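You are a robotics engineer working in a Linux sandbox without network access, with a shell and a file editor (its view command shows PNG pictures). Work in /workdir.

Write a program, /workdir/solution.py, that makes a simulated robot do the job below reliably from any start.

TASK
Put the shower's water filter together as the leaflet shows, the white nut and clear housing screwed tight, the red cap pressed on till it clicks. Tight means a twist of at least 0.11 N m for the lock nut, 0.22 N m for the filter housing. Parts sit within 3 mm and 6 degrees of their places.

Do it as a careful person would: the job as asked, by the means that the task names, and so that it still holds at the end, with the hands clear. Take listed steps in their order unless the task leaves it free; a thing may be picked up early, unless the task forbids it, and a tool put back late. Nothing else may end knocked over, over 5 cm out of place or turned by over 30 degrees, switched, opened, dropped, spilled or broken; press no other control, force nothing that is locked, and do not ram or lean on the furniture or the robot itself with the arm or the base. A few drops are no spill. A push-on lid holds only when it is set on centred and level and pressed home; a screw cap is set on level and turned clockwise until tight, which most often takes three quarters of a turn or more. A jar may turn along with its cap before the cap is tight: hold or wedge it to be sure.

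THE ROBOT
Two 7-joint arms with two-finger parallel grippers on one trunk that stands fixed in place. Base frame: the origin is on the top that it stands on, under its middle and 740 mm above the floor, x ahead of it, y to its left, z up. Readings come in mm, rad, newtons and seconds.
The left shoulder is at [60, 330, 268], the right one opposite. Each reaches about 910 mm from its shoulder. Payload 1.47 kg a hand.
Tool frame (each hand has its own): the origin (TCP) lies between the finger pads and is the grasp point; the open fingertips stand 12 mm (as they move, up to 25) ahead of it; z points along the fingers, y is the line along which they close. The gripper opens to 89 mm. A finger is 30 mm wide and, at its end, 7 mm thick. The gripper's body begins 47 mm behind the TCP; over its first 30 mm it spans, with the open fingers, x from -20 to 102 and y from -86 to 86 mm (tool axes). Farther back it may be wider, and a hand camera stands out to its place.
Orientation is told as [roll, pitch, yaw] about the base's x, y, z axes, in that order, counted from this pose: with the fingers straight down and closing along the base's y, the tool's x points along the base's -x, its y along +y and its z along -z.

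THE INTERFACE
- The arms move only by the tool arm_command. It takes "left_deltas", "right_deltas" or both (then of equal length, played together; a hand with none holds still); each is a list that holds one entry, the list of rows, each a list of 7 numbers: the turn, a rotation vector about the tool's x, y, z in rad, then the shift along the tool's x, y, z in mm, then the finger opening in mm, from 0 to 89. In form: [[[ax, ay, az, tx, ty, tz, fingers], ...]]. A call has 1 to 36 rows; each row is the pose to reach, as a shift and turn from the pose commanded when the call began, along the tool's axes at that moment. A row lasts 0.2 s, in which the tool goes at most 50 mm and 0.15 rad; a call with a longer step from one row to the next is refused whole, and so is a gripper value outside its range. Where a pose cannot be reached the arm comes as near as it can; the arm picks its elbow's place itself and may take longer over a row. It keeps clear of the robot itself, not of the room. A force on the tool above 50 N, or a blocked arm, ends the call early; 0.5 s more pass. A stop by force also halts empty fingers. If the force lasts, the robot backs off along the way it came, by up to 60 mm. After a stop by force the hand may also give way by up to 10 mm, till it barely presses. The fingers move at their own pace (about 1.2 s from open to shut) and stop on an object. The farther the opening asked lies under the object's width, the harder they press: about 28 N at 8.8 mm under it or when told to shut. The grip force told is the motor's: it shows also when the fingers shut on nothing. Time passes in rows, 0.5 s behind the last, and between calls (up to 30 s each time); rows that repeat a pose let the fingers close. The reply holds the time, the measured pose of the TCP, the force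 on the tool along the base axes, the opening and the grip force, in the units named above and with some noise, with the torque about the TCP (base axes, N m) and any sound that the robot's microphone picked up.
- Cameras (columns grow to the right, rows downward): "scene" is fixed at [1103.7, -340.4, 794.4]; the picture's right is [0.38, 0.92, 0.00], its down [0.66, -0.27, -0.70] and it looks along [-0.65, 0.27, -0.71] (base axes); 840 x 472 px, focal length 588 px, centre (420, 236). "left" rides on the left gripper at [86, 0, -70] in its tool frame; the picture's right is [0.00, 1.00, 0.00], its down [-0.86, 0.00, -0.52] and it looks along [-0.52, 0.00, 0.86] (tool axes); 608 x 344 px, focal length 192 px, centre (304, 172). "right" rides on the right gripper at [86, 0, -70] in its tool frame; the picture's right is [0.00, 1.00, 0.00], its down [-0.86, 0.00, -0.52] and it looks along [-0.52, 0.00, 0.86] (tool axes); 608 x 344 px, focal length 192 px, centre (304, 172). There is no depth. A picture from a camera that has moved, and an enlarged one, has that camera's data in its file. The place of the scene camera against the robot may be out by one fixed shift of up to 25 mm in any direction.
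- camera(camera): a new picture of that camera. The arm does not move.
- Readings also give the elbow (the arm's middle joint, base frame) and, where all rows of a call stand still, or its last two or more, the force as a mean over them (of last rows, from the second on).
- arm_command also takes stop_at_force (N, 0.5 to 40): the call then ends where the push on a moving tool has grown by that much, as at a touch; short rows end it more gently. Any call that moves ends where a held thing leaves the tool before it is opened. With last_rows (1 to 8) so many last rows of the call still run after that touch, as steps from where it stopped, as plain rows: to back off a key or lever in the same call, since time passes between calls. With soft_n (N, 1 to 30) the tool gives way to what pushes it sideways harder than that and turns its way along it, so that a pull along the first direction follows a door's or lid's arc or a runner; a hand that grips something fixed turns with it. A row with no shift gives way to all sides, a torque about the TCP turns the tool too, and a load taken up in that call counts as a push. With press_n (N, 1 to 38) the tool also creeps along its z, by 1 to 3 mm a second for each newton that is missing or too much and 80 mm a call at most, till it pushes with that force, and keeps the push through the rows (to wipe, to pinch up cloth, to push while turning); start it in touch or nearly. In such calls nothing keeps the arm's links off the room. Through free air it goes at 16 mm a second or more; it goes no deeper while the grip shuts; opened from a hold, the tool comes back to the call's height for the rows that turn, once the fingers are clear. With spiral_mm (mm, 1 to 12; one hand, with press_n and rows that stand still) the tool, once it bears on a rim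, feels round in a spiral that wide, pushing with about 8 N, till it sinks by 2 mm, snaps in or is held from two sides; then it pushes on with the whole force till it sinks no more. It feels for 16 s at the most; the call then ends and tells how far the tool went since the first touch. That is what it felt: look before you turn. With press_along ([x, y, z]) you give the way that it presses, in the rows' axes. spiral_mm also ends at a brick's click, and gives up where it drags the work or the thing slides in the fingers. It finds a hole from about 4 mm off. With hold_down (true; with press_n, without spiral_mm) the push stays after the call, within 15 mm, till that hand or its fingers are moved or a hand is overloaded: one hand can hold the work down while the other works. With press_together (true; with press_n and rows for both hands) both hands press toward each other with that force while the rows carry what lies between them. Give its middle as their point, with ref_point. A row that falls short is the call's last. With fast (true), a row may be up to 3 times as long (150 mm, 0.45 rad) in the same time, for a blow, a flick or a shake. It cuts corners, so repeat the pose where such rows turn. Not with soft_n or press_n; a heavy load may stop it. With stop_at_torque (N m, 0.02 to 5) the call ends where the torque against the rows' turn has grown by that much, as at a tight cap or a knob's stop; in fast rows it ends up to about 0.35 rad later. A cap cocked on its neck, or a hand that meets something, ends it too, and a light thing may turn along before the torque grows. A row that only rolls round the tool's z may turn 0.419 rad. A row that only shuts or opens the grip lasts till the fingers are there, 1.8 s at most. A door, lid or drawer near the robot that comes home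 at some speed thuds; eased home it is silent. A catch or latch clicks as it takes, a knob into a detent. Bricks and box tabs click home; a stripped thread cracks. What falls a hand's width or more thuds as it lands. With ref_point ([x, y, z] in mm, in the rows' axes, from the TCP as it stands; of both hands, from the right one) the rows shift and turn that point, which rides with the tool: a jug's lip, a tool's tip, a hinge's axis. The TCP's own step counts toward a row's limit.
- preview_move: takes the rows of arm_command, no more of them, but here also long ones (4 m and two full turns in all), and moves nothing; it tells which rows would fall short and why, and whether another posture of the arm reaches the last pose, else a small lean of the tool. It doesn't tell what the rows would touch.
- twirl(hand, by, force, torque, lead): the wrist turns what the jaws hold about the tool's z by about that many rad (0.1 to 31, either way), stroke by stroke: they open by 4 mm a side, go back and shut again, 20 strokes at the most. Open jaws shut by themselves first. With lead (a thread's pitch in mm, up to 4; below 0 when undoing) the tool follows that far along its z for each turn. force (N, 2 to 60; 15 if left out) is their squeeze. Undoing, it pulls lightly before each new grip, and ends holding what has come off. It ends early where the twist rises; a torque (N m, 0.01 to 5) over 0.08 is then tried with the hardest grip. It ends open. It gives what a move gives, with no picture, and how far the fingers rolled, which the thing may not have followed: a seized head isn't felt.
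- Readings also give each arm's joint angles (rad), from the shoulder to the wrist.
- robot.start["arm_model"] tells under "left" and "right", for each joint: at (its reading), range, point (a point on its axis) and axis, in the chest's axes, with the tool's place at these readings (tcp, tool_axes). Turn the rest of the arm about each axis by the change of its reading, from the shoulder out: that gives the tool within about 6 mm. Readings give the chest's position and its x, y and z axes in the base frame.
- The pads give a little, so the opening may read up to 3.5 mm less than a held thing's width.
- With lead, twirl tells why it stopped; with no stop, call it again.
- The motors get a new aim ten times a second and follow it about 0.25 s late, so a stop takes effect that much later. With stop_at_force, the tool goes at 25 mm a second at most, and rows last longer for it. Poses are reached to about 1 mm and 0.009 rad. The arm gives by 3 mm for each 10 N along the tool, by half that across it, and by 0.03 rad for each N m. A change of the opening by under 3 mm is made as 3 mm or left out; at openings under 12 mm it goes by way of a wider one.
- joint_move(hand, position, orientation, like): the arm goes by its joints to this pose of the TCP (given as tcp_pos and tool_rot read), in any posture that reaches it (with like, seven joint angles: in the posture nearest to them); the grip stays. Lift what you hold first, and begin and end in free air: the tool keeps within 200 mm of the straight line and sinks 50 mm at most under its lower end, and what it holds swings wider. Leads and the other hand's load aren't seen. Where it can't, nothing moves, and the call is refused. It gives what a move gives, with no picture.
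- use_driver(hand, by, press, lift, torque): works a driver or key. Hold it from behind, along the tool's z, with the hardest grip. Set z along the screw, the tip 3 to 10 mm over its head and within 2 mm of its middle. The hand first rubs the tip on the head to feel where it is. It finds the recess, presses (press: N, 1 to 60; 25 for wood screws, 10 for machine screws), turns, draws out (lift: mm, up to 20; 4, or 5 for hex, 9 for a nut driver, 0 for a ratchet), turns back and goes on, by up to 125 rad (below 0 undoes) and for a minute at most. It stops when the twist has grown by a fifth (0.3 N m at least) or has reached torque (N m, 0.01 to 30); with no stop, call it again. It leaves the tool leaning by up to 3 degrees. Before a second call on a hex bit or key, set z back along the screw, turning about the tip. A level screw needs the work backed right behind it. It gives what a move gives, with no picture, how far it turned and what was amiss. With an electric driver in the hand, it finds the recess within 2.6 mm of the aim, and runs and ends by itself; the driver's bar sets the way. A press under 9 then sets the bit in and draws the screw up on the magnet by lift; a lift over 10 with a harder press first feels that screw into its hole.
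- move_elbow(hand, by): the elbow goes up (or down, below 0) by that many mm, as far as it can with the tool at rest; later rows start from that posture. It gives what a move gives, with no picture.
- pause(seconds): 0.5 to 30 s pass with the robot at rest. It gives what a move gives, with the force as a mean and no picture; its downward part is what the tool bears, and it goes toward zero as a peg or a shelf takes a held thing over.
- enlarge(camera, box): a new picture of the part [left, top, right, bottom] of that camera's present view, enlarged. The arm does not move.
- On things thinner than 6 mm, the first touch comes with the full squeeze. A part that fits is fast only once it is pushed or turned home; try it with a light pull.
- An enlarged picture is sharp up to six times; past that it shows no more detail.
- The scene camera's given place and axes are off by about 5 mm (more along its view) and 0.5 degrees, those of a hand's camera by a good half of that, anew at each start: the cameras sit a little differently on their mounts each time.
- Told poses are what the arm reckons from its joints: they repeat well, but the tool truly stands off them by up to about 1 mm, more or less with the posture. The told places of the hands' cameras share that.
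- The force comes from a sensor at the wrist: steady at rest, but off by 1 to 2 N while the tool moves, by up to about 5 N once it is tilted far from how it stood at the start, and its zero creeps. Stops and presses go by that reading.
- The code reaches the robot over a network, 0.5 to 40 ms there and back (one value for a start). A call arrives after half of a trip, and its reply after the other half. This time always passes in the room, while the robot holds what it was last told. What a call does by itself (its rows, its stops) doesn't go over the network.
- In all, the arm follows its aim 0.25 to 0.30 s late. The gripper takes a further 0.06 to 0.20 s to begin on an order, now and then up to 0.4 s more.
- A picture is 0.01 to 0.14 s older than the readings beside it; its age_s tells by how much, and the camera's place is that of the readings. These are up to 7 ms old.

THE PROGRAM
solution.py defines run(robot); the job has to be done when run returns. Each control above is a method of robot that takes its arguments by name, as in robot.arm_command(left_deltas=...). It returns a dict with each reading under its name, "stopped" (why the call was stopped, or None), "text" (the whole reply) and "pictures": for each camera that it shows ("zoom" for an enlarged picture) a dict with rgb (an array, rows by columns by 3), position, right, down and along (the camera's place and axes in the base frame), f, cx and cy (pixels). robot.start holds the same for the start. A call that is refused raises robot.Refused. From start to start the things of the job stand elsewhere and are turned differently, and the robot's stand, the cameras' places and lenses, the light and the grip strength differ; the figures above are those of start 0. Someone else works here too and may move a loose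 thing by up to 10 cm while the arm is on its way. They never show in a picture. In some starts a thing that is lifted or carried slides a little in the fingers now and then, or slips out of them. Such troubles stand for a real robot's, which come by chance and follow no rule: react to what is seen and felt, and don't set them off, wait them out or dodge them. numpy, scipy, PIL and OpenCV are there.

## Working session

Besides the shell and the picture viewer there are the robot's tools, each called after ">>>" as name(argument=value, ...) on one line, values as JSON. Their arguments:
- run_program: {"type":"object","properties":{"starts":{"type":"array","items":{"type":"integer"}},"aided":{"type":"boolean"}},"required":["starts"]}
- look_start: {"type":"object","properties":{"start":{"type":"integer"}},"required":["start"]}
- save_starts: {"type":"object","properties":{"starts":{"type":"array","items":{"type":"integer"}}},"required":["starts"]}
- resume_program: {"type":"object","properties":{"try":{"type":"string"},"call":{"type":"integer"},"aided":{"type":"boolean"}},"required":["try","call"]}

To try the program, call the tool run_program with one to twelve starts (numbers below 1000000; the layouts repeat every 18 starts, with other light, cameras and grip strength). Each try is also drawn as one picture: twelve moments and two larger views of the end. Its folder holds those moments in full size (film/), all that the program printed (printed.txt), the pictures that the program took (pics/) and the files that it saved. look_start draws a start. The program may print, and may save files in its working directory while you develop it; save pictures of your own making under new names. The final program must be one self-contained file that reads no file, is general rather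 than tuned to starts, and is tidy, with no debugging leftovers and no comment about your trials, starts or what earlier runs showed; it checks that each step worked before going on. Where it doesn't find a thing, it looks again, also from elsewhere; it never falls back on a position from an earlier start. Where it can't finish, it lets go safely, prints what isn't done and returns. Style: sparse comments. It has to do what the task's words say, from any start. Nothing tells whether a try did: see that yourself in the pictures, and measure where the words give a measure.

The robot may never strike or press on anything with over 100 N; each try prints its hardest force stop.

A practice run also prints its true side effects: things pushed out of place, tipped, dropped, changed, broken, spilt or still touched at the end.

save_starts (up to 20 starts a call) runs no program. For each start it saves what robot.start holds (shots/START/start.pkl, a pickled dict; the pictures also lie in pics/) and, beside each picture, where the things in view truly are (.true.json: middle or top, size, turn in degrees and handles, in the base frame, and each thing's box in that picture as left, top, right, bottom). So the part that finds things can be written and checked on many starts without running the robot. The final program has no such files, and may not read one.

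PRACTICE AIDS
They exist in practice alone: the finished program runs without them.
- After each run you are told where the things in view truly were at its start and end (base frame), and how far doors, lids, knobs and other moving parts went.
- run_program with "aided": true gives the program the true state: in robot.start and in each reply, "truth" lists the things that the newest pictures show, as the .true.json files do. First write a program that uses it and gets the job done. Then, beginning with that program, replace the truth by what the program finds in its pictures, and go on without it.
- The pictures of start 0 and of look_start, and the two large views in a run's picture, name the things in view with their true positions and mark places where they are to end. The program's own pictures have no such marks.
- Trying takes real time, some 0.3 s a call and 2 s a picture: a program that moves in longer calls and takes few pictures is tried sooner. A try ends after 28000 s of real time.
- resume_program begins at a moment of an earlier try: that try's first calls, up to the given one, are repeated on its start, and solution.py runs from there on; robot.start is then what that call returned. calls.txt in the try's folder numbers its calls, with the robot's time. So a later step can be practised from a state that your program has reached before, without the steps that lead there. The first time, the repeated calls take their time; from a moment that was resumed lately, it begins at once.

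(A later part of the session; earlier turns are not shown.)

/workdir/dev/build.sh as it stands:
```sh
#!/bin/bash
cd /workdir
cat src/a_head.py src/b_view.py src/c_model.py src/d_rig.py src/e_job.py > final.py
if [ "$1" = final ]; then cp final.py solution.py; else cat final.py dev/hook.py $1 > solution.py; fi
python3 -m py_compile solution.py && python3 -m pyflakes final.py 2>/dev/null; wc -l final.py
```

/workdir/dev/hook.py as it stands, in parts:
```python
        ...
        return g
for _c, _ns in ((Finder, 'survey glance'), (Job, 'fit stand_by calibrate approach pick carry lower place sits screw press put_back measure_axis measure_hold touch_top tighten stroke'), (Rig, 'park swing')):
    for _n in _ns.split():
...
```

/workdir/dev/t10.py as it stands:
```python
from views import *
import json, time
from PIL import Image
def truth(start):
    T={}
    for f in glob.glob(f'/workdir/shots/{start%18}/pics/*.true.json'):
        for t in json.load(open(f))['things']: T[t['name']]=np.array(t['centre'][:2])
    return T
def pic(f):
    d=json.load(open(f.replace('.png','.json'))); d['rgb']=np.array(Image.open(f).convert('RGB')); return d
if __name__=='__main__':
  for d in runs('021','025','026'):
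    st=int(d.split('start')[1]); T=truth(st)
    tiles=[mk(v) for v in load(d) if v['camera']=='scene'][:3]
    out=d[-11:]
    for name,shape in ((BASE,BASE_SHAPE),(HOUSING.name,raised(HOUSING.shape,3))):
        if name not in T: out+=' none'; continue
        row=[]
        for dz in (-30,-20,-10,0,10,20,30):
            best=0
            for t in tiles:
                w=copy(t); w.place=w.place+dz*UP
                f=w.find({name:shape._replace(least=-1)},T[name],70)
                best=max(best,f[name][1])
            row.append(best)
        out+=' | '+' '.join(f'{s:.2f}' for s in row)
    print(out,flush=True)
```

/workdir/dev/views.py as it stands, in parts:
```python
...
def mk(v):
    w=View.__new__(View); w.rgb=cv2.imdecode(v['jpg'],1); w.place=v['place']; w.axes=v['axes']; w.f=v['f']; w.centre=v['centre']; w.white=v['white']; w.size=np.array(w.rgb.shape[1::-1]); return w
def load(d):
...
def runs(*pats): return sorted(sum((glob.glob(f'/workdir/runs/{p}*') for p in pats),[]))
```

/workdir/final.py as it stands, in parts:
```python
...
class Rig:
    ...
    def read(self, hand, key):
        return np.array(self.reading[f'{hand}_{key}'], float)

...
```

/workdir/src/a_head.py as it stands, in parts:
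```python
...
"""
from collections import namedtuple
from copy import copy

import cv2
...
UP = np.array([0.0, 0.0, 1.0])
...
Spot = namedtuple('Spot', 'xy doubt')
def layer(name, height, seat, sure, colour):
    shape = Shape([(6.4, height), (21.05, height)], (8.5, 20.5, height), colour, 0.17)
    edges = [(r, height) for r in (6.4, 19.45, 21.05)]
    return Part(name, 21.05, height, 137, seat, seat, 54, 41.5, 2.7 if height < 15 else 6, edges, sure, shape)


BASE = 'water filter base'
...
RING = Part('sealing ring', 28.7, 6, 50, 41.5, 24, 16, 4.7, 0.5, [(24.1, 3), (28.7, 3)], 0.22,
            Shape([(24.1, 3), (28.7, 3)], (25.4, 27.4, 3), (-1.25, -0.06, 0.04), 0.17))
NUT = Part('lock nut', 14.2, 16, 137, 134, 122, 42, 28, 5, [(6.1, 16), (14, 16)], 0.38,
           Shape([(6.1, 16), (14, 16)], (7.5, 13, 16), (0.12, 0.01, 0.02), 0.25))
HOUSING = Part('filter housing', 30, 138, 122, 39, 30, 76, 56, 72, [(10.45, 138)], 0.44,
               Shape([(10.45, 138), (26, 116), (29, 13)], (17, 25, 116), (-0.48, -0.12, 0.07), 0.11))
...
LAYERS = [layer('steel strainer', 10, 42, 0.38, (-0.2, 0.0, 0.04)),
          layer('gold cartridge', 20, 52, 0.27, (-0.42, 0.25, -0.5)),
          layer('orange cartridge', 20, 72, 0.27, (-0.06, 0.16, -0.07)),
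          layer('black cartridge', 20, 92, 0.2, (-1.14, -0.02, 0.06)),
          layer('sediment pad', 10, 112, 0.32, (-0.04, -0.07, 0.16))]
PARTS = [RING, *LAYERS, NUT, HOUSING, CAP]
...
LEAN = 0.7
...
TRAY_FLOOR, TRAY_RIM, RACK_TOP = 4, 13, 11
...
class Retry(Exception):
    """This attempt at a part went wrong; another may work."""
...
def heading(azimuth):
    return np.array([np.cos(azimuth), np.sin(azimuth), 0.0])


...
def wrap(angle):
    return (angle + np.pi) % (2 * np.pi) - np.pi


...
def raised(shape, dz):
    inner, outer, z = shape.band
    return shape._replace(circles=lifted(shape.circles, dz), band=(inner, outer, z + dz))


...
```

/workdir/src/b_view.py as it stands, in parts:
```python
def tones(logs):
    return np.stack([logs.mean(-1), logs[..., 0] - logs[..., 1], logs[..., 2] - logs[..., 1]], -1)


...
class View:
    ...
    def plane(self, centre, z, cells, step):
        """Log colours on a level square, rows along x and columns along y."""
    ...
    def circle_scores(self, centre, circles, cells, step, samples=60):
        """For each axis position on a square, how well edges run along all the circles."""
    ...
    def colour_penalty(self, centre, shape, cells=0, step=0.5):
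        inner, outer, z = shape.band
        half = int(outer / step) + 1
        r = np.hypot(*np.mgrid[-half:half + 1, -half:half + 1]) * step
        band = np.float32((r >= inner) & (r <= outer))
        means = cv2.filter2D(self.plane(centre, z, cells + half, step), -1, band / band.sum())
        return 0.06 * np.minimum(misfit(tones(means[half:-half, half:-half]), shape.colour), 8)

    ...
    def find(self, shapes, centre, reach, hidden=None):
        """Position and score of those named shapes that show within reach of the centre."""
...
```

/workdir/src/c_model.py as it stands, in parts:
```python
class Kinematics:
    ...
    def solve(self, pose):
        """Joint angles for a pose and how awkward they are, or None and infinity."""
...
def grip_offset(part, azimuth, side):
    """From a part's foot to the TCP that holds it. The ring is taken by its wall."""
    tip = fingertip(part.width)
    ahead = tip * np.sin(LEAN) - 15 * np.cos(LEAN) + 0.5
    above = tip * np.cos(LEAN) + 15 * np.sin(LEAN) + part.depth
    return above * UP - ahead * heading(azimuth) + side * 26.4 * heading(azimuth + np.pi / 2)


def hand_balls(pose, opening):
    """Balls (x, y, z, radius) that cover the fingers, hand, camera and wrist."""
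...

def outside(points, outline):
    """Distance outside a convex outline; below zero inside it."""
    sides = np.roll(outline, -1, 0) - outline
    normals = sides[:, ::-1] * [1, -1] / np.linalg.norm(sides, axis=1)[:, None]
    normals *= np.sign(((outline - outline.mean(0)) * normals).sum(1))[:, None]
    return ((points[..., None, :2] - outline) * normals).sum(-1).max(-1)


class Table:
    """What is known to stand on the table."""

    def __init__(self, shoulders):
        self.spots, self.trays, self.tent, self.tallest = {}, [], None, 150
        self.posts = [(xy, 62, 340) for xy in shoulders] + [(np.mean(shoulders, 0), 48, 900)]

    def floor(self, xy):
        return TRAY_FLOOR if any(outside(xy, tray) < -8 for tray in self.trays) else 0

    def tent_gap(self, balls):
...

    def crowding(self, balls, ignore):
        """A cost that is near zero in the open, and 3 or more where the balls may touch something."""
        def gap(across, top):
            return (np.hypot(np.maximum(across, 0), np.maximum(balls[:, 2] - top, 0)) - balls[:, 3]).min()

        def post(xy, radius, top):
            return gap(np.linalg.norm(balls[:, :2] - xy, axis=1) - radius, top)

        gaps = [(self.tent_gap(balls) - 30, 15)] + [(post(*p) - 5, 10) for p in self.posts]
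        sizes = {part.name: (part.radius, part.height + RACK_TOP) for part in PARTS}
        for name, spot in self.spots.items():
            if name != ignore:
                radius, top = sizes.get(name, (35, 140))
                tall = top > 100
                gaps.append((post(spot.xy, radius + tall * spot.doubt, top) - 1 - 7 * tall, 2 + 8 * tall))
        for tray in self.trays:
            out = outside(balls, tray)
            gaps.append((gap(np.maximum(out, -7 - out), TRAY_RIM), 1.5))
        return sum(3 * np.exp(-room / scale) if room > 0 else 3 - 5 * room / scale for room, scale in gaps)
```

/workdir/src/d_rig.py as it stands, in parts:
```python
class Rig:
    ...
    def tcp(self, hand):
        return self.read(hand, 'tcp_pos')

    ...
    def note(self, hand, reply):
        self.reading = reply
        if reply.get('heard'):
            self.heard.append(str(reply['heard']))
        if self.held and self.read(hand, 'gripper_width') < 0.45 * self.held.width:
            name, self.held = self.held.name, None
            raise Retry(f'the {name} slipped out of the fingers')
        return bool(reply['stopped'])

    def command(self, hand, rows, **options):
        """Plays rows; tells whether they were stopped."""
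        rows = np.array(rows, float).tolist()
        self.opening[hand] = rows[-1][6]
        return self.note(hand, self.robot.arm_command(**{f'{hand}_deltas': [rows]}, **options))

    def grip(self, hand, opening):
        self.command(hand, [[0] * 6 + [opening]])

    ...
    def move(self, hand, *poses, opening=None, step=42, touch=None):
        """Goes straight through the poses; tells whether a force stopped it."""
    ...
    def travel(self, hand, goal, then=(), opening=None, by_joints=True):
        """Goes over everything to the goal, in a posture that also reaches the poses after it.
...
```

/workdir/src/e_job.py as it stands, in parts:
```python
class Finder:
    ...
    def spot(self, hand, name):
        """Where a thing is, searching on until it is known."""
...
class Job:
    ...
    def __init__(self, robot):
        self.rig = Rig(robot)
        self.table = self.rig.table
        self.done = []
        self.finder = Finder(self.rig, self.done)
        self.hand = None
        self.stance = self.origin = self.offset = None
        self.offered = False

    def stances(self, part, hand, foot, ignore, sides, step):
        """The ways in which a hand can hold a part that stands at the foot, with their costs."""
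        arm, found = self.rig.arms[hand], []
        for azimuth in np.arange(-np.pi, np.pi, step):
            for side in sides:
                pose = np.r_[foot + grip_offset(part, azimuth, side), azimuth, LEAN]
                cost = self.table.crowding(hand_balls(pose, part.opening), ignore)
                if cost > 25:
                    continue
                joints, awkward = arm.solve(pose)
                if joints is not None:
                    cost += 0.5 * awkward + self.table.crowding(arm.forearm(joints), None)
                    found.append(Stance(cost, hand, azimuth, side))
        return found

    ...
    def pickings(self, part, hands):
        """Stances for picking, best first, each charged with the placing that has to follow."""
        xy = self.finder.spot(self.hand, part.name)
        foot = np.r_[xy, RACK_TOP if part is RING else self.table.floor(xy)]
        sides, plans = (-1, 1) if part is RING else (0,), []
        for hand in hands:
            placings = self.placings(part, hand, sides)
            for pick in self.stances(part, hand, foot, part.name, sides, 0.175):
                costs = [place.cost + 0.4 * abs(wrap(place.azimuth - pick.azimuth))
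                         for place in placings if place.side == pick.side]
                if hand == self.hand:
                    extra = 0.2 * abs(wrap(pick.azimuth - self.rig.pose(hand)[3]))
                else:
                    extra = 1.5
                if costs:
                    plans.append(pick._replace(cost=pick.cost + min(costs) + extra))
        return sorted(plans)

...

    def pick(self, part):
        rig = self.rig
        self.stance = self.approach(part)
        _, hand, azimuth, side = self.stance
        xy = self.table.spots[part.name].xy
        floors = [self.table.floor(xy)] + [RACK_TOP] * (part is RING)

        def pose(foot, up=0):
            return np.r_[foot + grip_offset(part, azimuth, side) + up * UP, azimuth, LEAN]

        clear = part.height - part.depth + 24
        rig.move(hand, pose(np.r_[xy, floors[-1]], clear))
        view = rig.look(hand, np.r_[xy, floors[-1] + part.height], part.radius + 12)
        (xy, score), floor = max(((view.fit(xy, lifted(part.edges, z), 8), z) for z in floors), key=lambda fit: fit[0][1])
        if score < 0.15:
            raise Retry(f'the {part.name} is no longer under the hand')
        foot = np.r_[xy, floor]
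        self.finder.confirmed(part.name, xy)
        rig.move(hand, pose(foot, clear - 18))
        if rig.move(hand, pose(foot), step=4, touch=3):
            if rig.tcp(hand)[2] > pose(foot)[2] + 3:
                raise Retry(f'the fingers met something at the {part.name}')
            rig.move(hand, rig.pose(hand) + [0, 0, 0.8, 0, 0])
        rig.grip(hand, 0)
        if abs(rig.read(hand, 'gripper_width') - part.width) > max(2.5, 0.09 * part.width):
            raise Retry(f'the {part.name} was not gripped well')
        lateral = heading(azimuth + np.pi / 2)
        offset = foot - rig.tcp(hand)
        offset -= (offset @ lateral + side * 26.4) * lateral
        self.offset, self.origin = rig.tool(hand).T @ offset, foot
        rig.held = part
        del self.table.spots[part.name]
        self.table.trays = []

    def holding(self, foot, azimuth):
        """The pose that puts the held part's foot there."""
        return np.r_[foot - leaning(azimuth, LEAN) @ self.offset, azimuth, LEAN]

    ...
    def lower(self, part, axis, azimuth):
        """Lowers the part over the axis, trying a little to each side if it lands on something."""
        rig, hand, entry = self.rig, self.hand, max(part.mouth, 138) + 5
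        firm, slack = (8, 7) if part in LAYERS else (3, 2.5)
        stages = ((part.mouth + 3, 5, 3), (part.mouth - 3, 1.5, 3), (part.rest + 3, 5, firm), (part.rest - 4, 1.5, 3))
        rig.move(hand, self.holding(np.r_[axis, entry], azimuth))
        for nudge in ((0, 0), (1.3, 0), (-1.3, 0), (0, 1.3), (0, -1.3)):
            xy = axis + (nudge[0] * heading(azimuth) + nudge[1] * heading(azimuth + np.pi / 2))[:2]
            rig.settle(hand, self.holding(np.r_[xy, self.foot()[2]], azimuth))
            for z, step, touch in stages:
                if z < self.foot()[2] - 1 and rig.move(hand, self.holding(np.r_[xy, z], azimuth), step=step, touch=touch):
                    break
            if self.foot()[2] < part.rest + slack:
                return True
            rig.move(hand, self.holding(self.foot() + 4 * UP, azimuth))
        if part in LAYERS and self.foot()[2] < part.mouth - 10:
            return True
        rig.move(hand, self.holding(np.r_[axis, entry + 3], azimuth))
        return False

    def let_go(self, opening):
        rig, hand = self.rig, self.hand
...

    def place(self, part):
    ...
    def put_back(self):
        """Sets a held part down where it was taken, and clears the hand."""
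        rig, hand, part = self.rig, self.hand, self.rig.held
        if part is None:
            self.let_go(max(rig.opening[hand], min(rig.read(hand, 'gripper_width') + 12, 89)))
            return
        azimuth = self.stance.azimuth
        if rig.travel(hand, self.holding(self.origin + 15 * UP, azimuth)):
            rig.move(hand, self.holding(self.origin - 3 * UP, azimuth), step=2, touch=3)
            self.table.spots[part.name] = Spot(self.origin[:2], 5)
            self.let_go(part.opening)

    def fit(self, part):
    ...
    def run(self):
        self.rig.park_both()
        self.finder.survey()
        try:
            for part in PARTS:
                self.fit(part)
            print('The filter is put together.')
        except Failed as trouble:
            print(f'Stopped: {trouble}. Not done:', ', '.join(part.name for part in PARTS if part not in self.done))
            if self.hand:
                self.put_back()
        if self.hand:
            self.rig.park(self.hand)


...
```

```bash
cd /workdir/dev; cat > t11.py <<'E'
from t10 import *
for d in runs('021','025','026'):
    st=int(d.split('start')[1]); T=truth(st); name=HOUSING.name; shape=raised(HOUSING.shape,3)
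    tiles=[mk(v) for v in load(d) if v['camera']=='scene'][:3]
    best=max(((w.find({name:shape._replace(least=-1)},T[name],70)[name],w) for w in tiles),key=lambda a:a[0][1])
    (xy,s),w=best
    inner,outer,z=shape.band; half=26; r=np.hypot(*np.mgrid[-half:half+1,-half:half+1]); m=(r>=inner)&(r<=outer)
    col=tones(w.plane(xy,z,half,1.0)[m].mean(0))
    el=np.degrees(np.arctan2(w.place[2]-100,np.linalg.norm(w.place[:2]-xy)))
    print(d[-11:],f'el {el:.0f} s {s:.2f} pen {w.colour_penalty(xy,shape).item():.2f}',np.round(col,2),[round(float(w.circle_scores(xy,[c],0,1.0)[0,0]),2) for c in shape.circles],[round(float(w.circle_scores(xy,[c],5,1.0).max()),2) for c in shape.circles], np.round(xy-T[name]))
E
python3 t11.py
```

```text
/021_start1 el 52 s 0.28 pen 0.00 [-0.4  -0.11  0.07] [0.34, 0.15, 0.43] [0.48, 0.23, 0.49] [-7. 14.]
021_start12 el 62 s 0.33 pen 0.00 [-0.51 -0.14  0.08] [0.55, 0.16, 0.42] [0.56, 0.24, 0.44] [-22.  -9.]
/021_start2 el 66 s 0.34 pen 0.00 [-0.49 -0.12  0.08] [0.49, 0.13, 0.46] [0.51, 0.18, 0.59] [7. 8.]
/021_start3 el 49 s 0.26 pen 0.00 [-0.39 -0.14  0.08] [0.44, 0.08, 0.39] [0.44, 0.18, 0.48] [ 6. 14.]
/025_start0 el 61 s 0.36 pen 0.00 [-0.38 -0.11  0.08] [0.36, 0.21, 0.59] [0.44, 0.22, 0.59] [-12.  10.]
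025_start17 el 60 s 0.32 pen 0.00 [-0.47 -0.14  0.08] [0.46, 0.16, 0.35] [0.55, 0.24, 0.45] [-18.  23.]
/025_start4 el 61 s 0.31 pen 0.01 [-0.3  -0.1   0.08] [0.31, 0.16, 0.58] [0.31, 0.21, 0.59] [-2.  5.]
/025_start5 el 63 s 0.34 pen 0.00 [-0.46 -0.13  0.08] [0.58, 0.15, 0.39] [0.58, 0.21, 0.5] [-7. -8.]
/025_start6 el 59 s 0.35 pen 0.00 [-0.37 -0.14  0.08] [0.5, 0.15, 0.51] [0.53, 0.2, 0.53] [ 3. 19.]
/025_start7 el 65 s 0.29 pen 0.01 [-0.29 -0.11  0.08] [0.32, 0.11, 0.59] [0.32, 0.17, 0.62] [-3. 15.]
/025_start8 el 70 s 0.30 pen 0.00 [-0.51 -0.14  0.07] [0.45, 0.11, 0.51] [0.45, 0.15, 0.55] [-1.  0.]
/025_start9 el 63 s 0.31 pen 0.00 [-0.49 -0.15  0.07] [0.57, 0.14, 0.34] [0.57, 0.23, 0.46] [16. -4.]
026_start10 el 54 s 0.33 pen 0.01 [-0.3  -0.14  0.09] [0.5, 0.16, 0.53] [0.58, 0.2, 0.58] [-10.  14.]
026_start11 el 57 s 0.37 pen 0.00 [-0.37 -0.1   0.08] [0.49, 0.18, 0.54] [0.55, 0.22, 0.57] [1. 5.]
026_start13 el 64 s 0.34 pen 0.00 [-0.5  -0.14  0.08] [0.57, 0.19, 0.37] [0.59, 0.22, 0.48] [-9. 14.]
026_start14 el 61 s 0.31 pen 0.01 [-0.3  -0.1   0.08] [0.31, 0.2, 0.54] [0.33, 0.21, 0.57] [-4. -4.]
026_start15 el 35 s 0.22 pen 0.00 [-0.42 -0.11  0.06] [0.28, 0.09, 0.33] [0.32, 0.2, 0.4] [-8. 10.]
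026_start16 el 56 s 0.37 pen 0.00 [-0.37 -0.11  0.08] [0.52, 0.19, 0.49] [0.6, 0.22, 0.57] [-3.  4.]
026_start37 el 56 s 0.33 pen 0.00 [-0.43 -0.13  0.07] [0.46, 0.21, 0.33] [0.54, 0.24, 0.44] [-8.  2.]
026_start48 el 28 s 0.10 pen 0.01 [-0.53 -0.16  0.09] [0.21, 0.04, 0.12] [0.22, 0.06, 0.13] [-12.  17.]
/026_start6 el 59 s 0.35 pen 0.00 [-0.37 -0.14  0.08] [0.5, 0.15, 0.51] [0.53, 0.2, 0.53] [ 3. 19.]
/026_start7 el 65 s 0.29 pen 0.01 [-0.29 -0.11  0.08] [0.32, 0.11, 0.59] [0.32, 0.17, 0.62] [-3. 15.]
```

```bash
cd /workdir; python3 - <<'E'
import glob,re
from collections import defaultdict
W=defaultdict(list)
for d in sorted(glob.glob('runs/02[156]*')):
    L=open(d+'/log.txt').read().split('\n')
    for k,l in enumerate(L):
        m=re.search(r'#\d+ +place (\w+)',l)
        if m:
            w=re.search(r' w ([\d.]+)',L[k-1]); mm=re.search(r' M ([-\d.]+)',L[k-1]); W[m.group(1)].append((float(w.group(1)),float(mm.group(1))))
for k,v in W.items(): print(k,sorted(a for a,b in v), max(abs(b) for a,b in v))
E
grep -h "STOP" runs/02[156]*/log.txt | sed 's/.*STOP [0-9]* //' | cut -c1-70 | sort | uniq -c; grep -h -A1 "held thing" runs/02[156]*/log.txt | cut -c1-150
```

```text
sealing [3.8, 3.9, 3.9, 4.0, 4.0, 4.1, 4.3, 4.4, 4.4, 4.7, 4.8, 4.8, 4.8, 4.8, 4.8, 4.8, 4.8, 4.9, 4.9, 5.1, 5.2, 5.3] 0.07
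steel [40.7, 40.7, 40.7, 40.9, 41.1, 41.2, 41.3, 41.5, 41.5, 41.5, 41.6, 41.6, 41.6, 41.6, 41.6, 41.9, 42.3, 42.5, 42.8, 42.8, 42.8, 42.9] 0.17
gold [40.8, 40.8, 41.1, 41.3, 41.3, 41.3, 41.5, 41.6, 41.8, 42.0, 42.0, 42.1, 42.2, 42.7, 42.7, 42.8, 42.8, 42.8, 42.8, 44.7] 0.17
orange [40.7, 41.2, 41.3, 41.4, 41.5, 41.5, 41.6, 41.6, 41.6, 41.6, 41.6, 41.6, 41.6, 41.6, 42.0, 42.0, 42.0, 42.1, 42.4, 42.8] 0.14
black [40.7, 40.9, 41.2, 41.4, 41.5, 41.5, 41.5, 41.5, 41.6, 41.6, 41.6, 41.6, 41.6, 41.6, 41.6, 41.8, 41.9, 42.0, 42.0, 42.0, 42.8] 0.17
sediment [40.8, 40.8, 41.1, 41.2, 41.2, 41.2, 41.6, 42.0, 42.2, 42.3, 42.4, 42.4, 42.5, 42.5, 42.7, 42.8, 42.8, 42.8, 42.9, 44.4] 0.16
lock [27.5, 27.5, 27.5, 27.6, 27.8, 27.9, 28.3, 28.3, 28.4, 28.5, 28.5, 28.7, 28.7, 28.8, 28.8, 28.8, 28.8, 28.8, 28.8] 0.25
filter [55.5, 56.0, 56.2, 56.5, 56.7, 56.7, 56.7, 56.8, 56.8, 56.8, 56.8, 56.9, 56.9, 56.9, 56.9, 57.0, 57.0] 0.09
dust [26.5, 26.5, 26.6, 26.6, 26.6, 26.7, 26.7, 26.7, 26.7, 26.7, 26.8, 26.8, 26.9, 26.9, 26.9, 26.9] 0.23
  64.9 #59      . arm r 12  [355.600,-151.700,207.900] F [1.500,0.600,1.000] M 0.150 w 10.900 j [0.56, -0.24, -0.4, 2.43, 0.59, 1.26, -2.19] stopped i
  64.9 #59    !! travel Retry('the steel strainer slipped out of the fingers')
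--
 338.8 #261      . arm r 16  [761.800,-161.300,252.700] F [0.900,-0.800,1.300] M 0.090 w 0.000 j [0.43, 0.46, -0.22, 1.66, 0.46, 0.36, -0.48] stopped 
 338.8 #261    !! travel Retry('the filter housing slipped out of the fingers')
--
  38.1 #36      . arm r 12  [661.700,-230.400,190.400] F [0.300,-0.200,-0.400] M 0.030 w 0.000 j [0.11, 0.22, 0.07, 2.1, 0.96, 0.26, -1.23] stopped in
  38.1 #36    !! travel Retry('the sealing ring slipped out of the fingers')
--
  69.5 #58      . arm r 12  [327.000,-142.800,180.800] F [0.000,-0.300,0.200] M 0.000 w 20.300 j [1.08, -0.43, -0.85, 2.58, 0.42, 1.06, -2.04] stopped
  69.5 #58    travel -> False
--
 168.9 #160      . arm r 17  [164.600,-116.200,101.300] F [-0.300,0.000,-1.900] M 0.030 w 44.000 j [0.14, -0.16, 0.58, 2.64, 0.53, 1.27, -2.78] stoppe
 168.9 #160    travel -> False
```

```bash
cd /workdir; python3 - <<'E'
import glob,re
from collections import defaultdict
W=defaultdict(list)
for d in sorted(glob.glob('runs/02[156]*')):
    L=open(d+'/log.txt').read().split('\n')
    for k,l in enumerate(L):
        m=re.search(r'#\d+ +lower (\w+)',l)
        if m:
            j=k+1
            while '<- lower' not in L[j] and '!!' not in L[j]: j+=1
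            n=sum('stopped' in x for x in L[k:j]); z=re.search(r',([\d.]+)\] F',L[j-1]).group(1)
            W[m.group(1)].append(f'{n}{L[j].split()[-1][0]}{float(z):.0f}')
for k,v in W.items(): print(k,' '.join(v))
E
grep -B3 -A4 "w 44.7" runs/02[156]*/log.txt | cut -c1-170 | head -12
```

```text
sealing 1T71 1T70 0T67 1T69 1T71 1T71 1T70 1T70 1T71 1T71 1T70 1T70 1T71 1T70 1T71 1T71 1T71 1T70 1T71 1T71 1T70
steel 1T74 1T72 2T73 1T72 1T73 1T73 1T73 1T73 1T72 1T73 1T73 1T73 1T73 1T73 1T73 1T72 1T72 1T75 1T73 1T72
gold 1T87 1T89 1T85 1T86 1T86 1T86 1T86 1T85 5F180 1T82 1T86 1T86 1T85 1T90 1T87 1T86 1T86 1T86 1T85 1T86 1T86
orange 1T105 1T105 1T106 1T106 1T106 1T106 1T106 1T105 0T101 1T106 1T106 1T106 1T105 1T106 1T105 1T106 1T105 1T106 1T108 1T106
black 1T125 5F179 5F180 1T126 1T127 1T126 1T126 1T126 1T125 1T126 0T122 1T126 1T126 1T126 1T126 1T126 1T125 1T126 1T125 1T126 1T127 1T126
sediment 1T141 1T142 1T143 1T142 1T142 1T142 1T142 1T142 5F177 0T139 1T143 1T142 1T142 1T142 1T142 1T146 1T142 1T142 1T143 1T143
lock 1T168 1T167 1T166 1T168 1T168 1T168 1T166 1T169 5F179 1T167 1T167 1T167 1T167 1T168 1T167 1T168 1T168 1T167 1T168 1T168
filter 1T137 1T136 1T137 1T138 1T137 1T138 1T137 1T138 1T138 1T137 1T138 1T137 3T138 1T137 5F244 3T136 1T137
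dust 1T188 1T190 1T189 1T190 1T190 1T190 1T189 1T190 1T189 1T189 1T190 1T190 1T190 1T190 1T190 1T190
runs/026_start11/log.txt- 126.9 #102   fit [237.0, -239.0] [[6.400,24],[19.450,24],[21.050,24]] 8 -> [[237.8, -239.1],0.785]
runs/026_start11/log.txt- 127.8 #103     . arm r 1  [242.100,-240.700,57.900] F [0.200,-0.100,0.400] M 0.020 w 53.900 j [1.64, -0.73, -1.61, 2.67, -0.39, 1.17, -2.26]  
runs/026_start11/log.txt- 129.4 #104     . arm r 5 {stop_at_f:3} [241.700,-240.700,37.600] F [0.100,0.000,0.200] M 0.040 w 53.900 j [1.71, -0.73, -1.72, 2.67, -0.43, 1.11
runs/026_start11/log.txt: 135.0 #105     . arm r 1  [241.700,-241.000,38.900] F [-0.300,-3.500,4.300] M 0.170 w 44.700 j [1.72, -0.72, -1.71, 2.67, -0.43, 1.12, -2.25]  
runs/026_start11/log.txt- 135.0 #105  place gold cartridge
runs/026_start11/log.txt- 135.0 #105   carry gold cartridge
runs/026_start11/log.txt- 135.0 #105    park left
runs/026_start11/log.txt- 138.6 #107      . arm r 15  [537.000,-175.000,180.200] F [0.200,-0.300,-0.200] M 0.010 w 41.500 j [2.35, -0.87, -1.94, 1.63, -0.14, 1.43, -1.91]
```

```bash
cd /workdir; cat > dev/ed.py <<'E'
A,B,C,D,E=['/workdir/src/'+f for f in ('a_head.py','b_view.py','c_model.py','d_rig.py','e_job.py')]
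H='/workdir/dev/hook.py'
def sub(f,a,b):
    s=open(f).read(); assert s.count(a)==1,(f,a,s.count(a)); open(f,'w').write(s.replace(a,b))
E
cd dev; python3 - <<'E'
from ed import *
sub(A,"from collections import namedtuple\n","from collections import namedtuple\nfrom contextlib import suppress\n")
sub(A,"seat, 54, 41.5,","seat, 54, 41.7,")
sub(A,"42, 28, 5,","42, 28.2, 5,")
sub(A,"76, 56, 72","76, 56.4, 72")
sub(C,"""class Table:
""","""def gap(balls, across, top):
    \"\"\"The least room between the balls and a thing of that height, given their level distances from it.\"\"\"
    return (np.hypot(np.maximum(across, 0), np.maximum(balls[:, 2] - top, 0)) - balls[:, 3]).min()


class Table:
""")
sub(C,"""    def crowding(self, balls, ignore):
        \"\"\"A cost that is near zero in the open, and 3 or more where the balls may touch something.\"\"\"
        def gap(across, top):
            return (np.hypot(np.maximum(across, 0), np.maximum(balls[:, 2] - top, 0)) - balls[:, 3]).min()

        def post(xy, radius, top):
            return gap(np.linalg.norm(balls[:, :2] - xy, axis=1) - radius, top)

        gaps = [(self.tent_gap(balls) - 30, 15)] + [(post(*p) - 5, 10) for p in self.posts]
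""","""    def rim_gap(self, balls):
        return min((gap(balls, abs(outside(balls, tray) + 3.5) - 3.5, TRAY_RIM) for tray in self.trays), default=np.inf)

    def crowding(self, balls, ignore):
        \"\"\"A cost that is near zero in the open, and 3 or more where the balls may touch something.\"\"\"
        def post(xy, radius, top):
            return gap(balls, np.linalg.norm(balls[:, :2] - xy, axis=1) - radius, top)

        gaps = [(self.tent_gap(balls) - 30, 15), (self.rim_gap(balls), 1.5)]
        gaps += [(post(*each) - 5, 10) for each in self.posts]
""")
sub(C,"""        for tray in self.trays:
            out = outside(balls, tray)
            gaps.append((gap(np.maximum(out, -7 - out), TRAY_RIM), 1.5))
""","")
sub(C,"""def outside(points""","""def grip_balls(part, foot, azimuth, side):
    \"\"\"The hand at a part, both open and shut on it.\"\"\"
    pose = np.r_[foot + grip_offset(part, azimuth, side), azimuth, LEAN]
    return np.vstack([hand_balls(pose, opening) for opening in (part.opening, part.width)])


def outside(points""")
sub(D,"""        if self.held and self.read(hand, 'gripper_width') < 0.45 * self.held.width:
            name, self.held = self.held.name, None
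            raise Retry(f'the {name} slipped out of the fingers')
""","""        if self.held and self.read(hand, 'gripper_width') < 0.45 * self.held.width:
            name, self.held = self.held.name, None
            raise Retry(f'the {name} slipped out of the fingers')
        if self.held and 'left the tool' in (reply['stopped'] or ''):
            self.command(hand, [[0] * 7] * 5)
            raise Retry(f'the {self.held.name} shifted in the fingers')
""")
sub(E,"""                pose = np.r_[foot + grip_offset(part, azimuth, side), azimuth, LEAN]
                cost = self.table.crowding(hand_balls(pose, part.opening), ignore)
                if cost > 25:
                    continue
                joints, awkward = arm.solve(pose)
""","""                cost = self.table.crowding(grip_balls(part, foot, azimuth, side), ignore)
                if cost > 25:
                    continue
                joints, awkward = arm.solve(np.r_[foot + grip_offset(part, azimuth, side), azimuth, LEAN])
""")
sub(E,"""                    extra = 1.5
""","""                    extra = 1.5
                extra += 2 * sum(abs(wrap(pick.azimuth - azimuth)) < 0.45 for azimuth in self.balked)
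""")
sub(E,"""        self.offered = False

    def stances""","""        self.offered, self.balked = False, []

    def stances""")
sub(E,"""        self.offered = False
        for _ in range(7):""","""        self.offered, self.balked = False, []
        for _ in range(8):""")
sub(E,"""        clear = part.height - part.depth + 24
        rig.move(hand, pose(np.r_[xy, floors[-1]], clear))
""","""        def balk(trouble):
            self.balked.append(azimuth)
            raise Retry(f'{trouble} the {part.name}')

        foot, clear = np.r_[xy, floors[-1]], part.height - part.depth + 24
        hemmed_in = self.table.rim_gap(np.vstack([grip_balls(part, foot, azimuth, side), [*foot, part.radius - 9]])) < 1
        if rig.move(hand, pose(foot, clear), step=20, touch=5):
            balk('the hand met something above')
""")
sub(E,"""        rig.move(hand, pose(foot, clear - 18))
        if rig.move(hand, pose(foot), step=4, touch=3):
            if rig.tcp(hand)[2] > pose(foot)[2] + 3:
                raise Retry(f'the fingers met something at the {part.name}')
            rig.move(hand, rig.pose(hand) + [0, 0, 0.8, 0, 0])
        rig.grip(hand, 0)
        if abs(rig.read(hand, 'gripper_width') - part.width) > max(2.5, 0.09 * part.width):
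            raise Retry(f'the {part.name} was not gripped well')
""","""        if hemmed_in and part is not HOUSING:
            self.drag(part, foot, azimuth, side)
            raise Retry(f'the {part.name} lay too near the rim of a tray and was slid clear')
        rig.move(hand, pose(foot, clear - 18))
        if rig.move(hand, pose(foot), step=4, touch=3):
            if rig.tcp(hand)[2] > pose(foot)[2] + 3:
                balk('the fingers met something at')
            rig.move(hand, rig.pose(hand) + [0, 0, 0.8, 0, 0])
        rig.grip(hand, 0)
        if abs(rig.read(hand, 'gripper_width') - part.width) > 1.9:
            balk('the fingers did not close well on')
""")
sub(E,"""    def pick(self, part):
""","""    def drag(self, part, foot, azimuth, side):
        \"\"\"Slides a part toward more room with the shut fingertips on its top.\"\"\"
        rig, hand = self.rig, self.hand
        ways = [20 * heading(angle) for angle in np.arange(16) * np.pi / 8]
        way = min(ways, key=lambda way: self.table.crowding(np.array([[*(foot + way), part.radius + 15]]), part.name))
        pose = np.r_[foot + grip_offset(part._replace(width=0, depth=part.height), azimuth, side), azimuth, LEAN]
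        rig.move(hand, pose + [0, 0, 15, 0, 0])
        rig.grip(hand, 0)
        rig.move(hand, pose - [0, 0, 6, 0, 0], step=1.5, touch=2)
        pose = rig.pose(hand) - [0, 0, 1.5, 0, 0]
        rig.move(hand, pose, pose + np.r_[way, 0, 0], step=3)
        rig.move(hand, rig.pose(hand) + [0, 0, 20, 0, 0])
        self.table.spots[part.name] = Spot((foot + way)[:2], 5)

    def pick(self, part):
""")
sub(E,"""                    break
            if self.foot()[2] < part.rest + slack:
""","""                    break
            else:
                if part is not RING:
                    break
            if self.foot()[2] < part.rest + slack:
""")
sub(E,"""        if part in LAYERS and self.foot()[2] < part.mouth - 10:
            return True
""","""        else:
            if part in LAYERS and self.foot()[2] < part.mouth - 10:
                return True
""")
sub(E,"""        rig, hand, part = self.rig, self.hand, self.rig.held
        if part is None:
            self.let_go(max(rig.opening[hand], min(rig.read(hand, 'gripper_width') + 12, 89)))
            return
        azimuth = self.stance.azimuth
        if rig.travel(hand, self.holding(self.origin + 15 * UP, azimuth)):
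            rig.move(hand, self.holding(self.origin - 3 * UP, azimuth), step=2, touch=3)
            self.table.spots[part.name] = Spot(self.origin[:2], 5)
            self.let_go(part.opening)
""","""        rig, hand, part = self.rig, self.hand, self.rig.held
        if part:
            with suppress(Retry):
                rig.travel(hand, self.holding(self.origin + 15 * UP, self.stance.azimuth))
                below = np.r_[self.foot()[:2], self.origin[2] - 3]
                rig.move(hand, self.holding(below, rig.pose(hand)[3]), step=2, touch=3)
                self.table.spots[part.name] = Spot(below[:2], 5)
        self.let_go(max(rig.opening[hand], min(rig.read(hand, 'gripper_width') + 12, 89)))
""")
sub(E,"""        try:
            for part in PARTS:
""","""        try:
            for tall in (BASE, HOUSING.name):
                self.finder.spot(None, tall)
            for part in PARTS:
""")
sub(H,"pick carry","pick drag carry")
E
cd ..; dev/build.sh; sed -n '/def lower/,/def let_go/p' src/e_job.py
```

```text
1178 final.py
    def lower(self, part, axis, azimuth):
        """Lowers the part over the axis, trying a little to each side if it lands on something."""
        rig, hand, entry = self.rig, self.hand, max(part.mouth, 138) + 5
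        firm, slack = (8, 7) if part in LAYERS else (3, 2.5)
        stages = ((part.mouth + 3, 5, 3), (part.mouth - 3, 1.5, 3), (part.rest + 3, 5, firm), (part.rest - 4, 1.5, 3))
        rig.move(hand, self.holding(np.r_[axis, entry], azimuth))
        for nudge in ((0, 0), (1.3, 0), (-1.3, 0), (0, 1.3), (0, -1.3)):
            xy = axis + (nudge[0] * heading(azimuth) + nudge[1] * heading(azimuth + np.pi / 2))[:2]
            rig.settle(hand, self.holding(np.r_[xy, self.foot()[2]], azimuth))
            for z, step, touch in stages:
                if z < self.foot()[2] - 1 and rig.move(hand, self.holding(np.r_[xy, z], azimuth), step=step, touch=touch):
                    break
            else:
                if part is not RING:
                    break
            if self.foot()[2] < part.rest + slack:
                return True
            rig.move(hand, self.holding(self.foot() + 4 * UP, azimuth))
        else:
            if part in LAYERS and self.foot()[2] < part.mouth - 10:
                return True
        rig.move(hand, self.holding(np.r_[axis, entry + 3], azimuth))
        return False

    def let_go(self, opening):
```

```bash
cd /workdir/dev; python3 - <<'E'
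from ed import *
s=open(E).read()
a=s.index("            for z, step, touch in stages:"); b=s.index("    def let_go")
s=s[:a]+"""            touched = any(rig.move(hand, self.holding(np.r_[xy, z], azimuth), step=step, touch=touch)
                          for z, step, touch in stages if z < self.foot()[2] - 1)
            if self.foot()[2] < part.rest + slack:
                landed = touched or part is RING
                break
            rig.move(hand, self.holding(self.foot() + 4 * UP, azimuth))
        else:
            landed = part in LAYERS and self.foot()[2] < part.mouth - 10
        if not landed:
            rig.move(hand, self.holding(np.r_[xy, entry + 3], azimuth))
        return landed

"""+s[b:]
open(E,'w').write(s)
E
cd ..; dev/build.sh; python3 dev/t7.py 2>&1 | tail -20 | cut -c1-200
```

```text
1175 final.py
```

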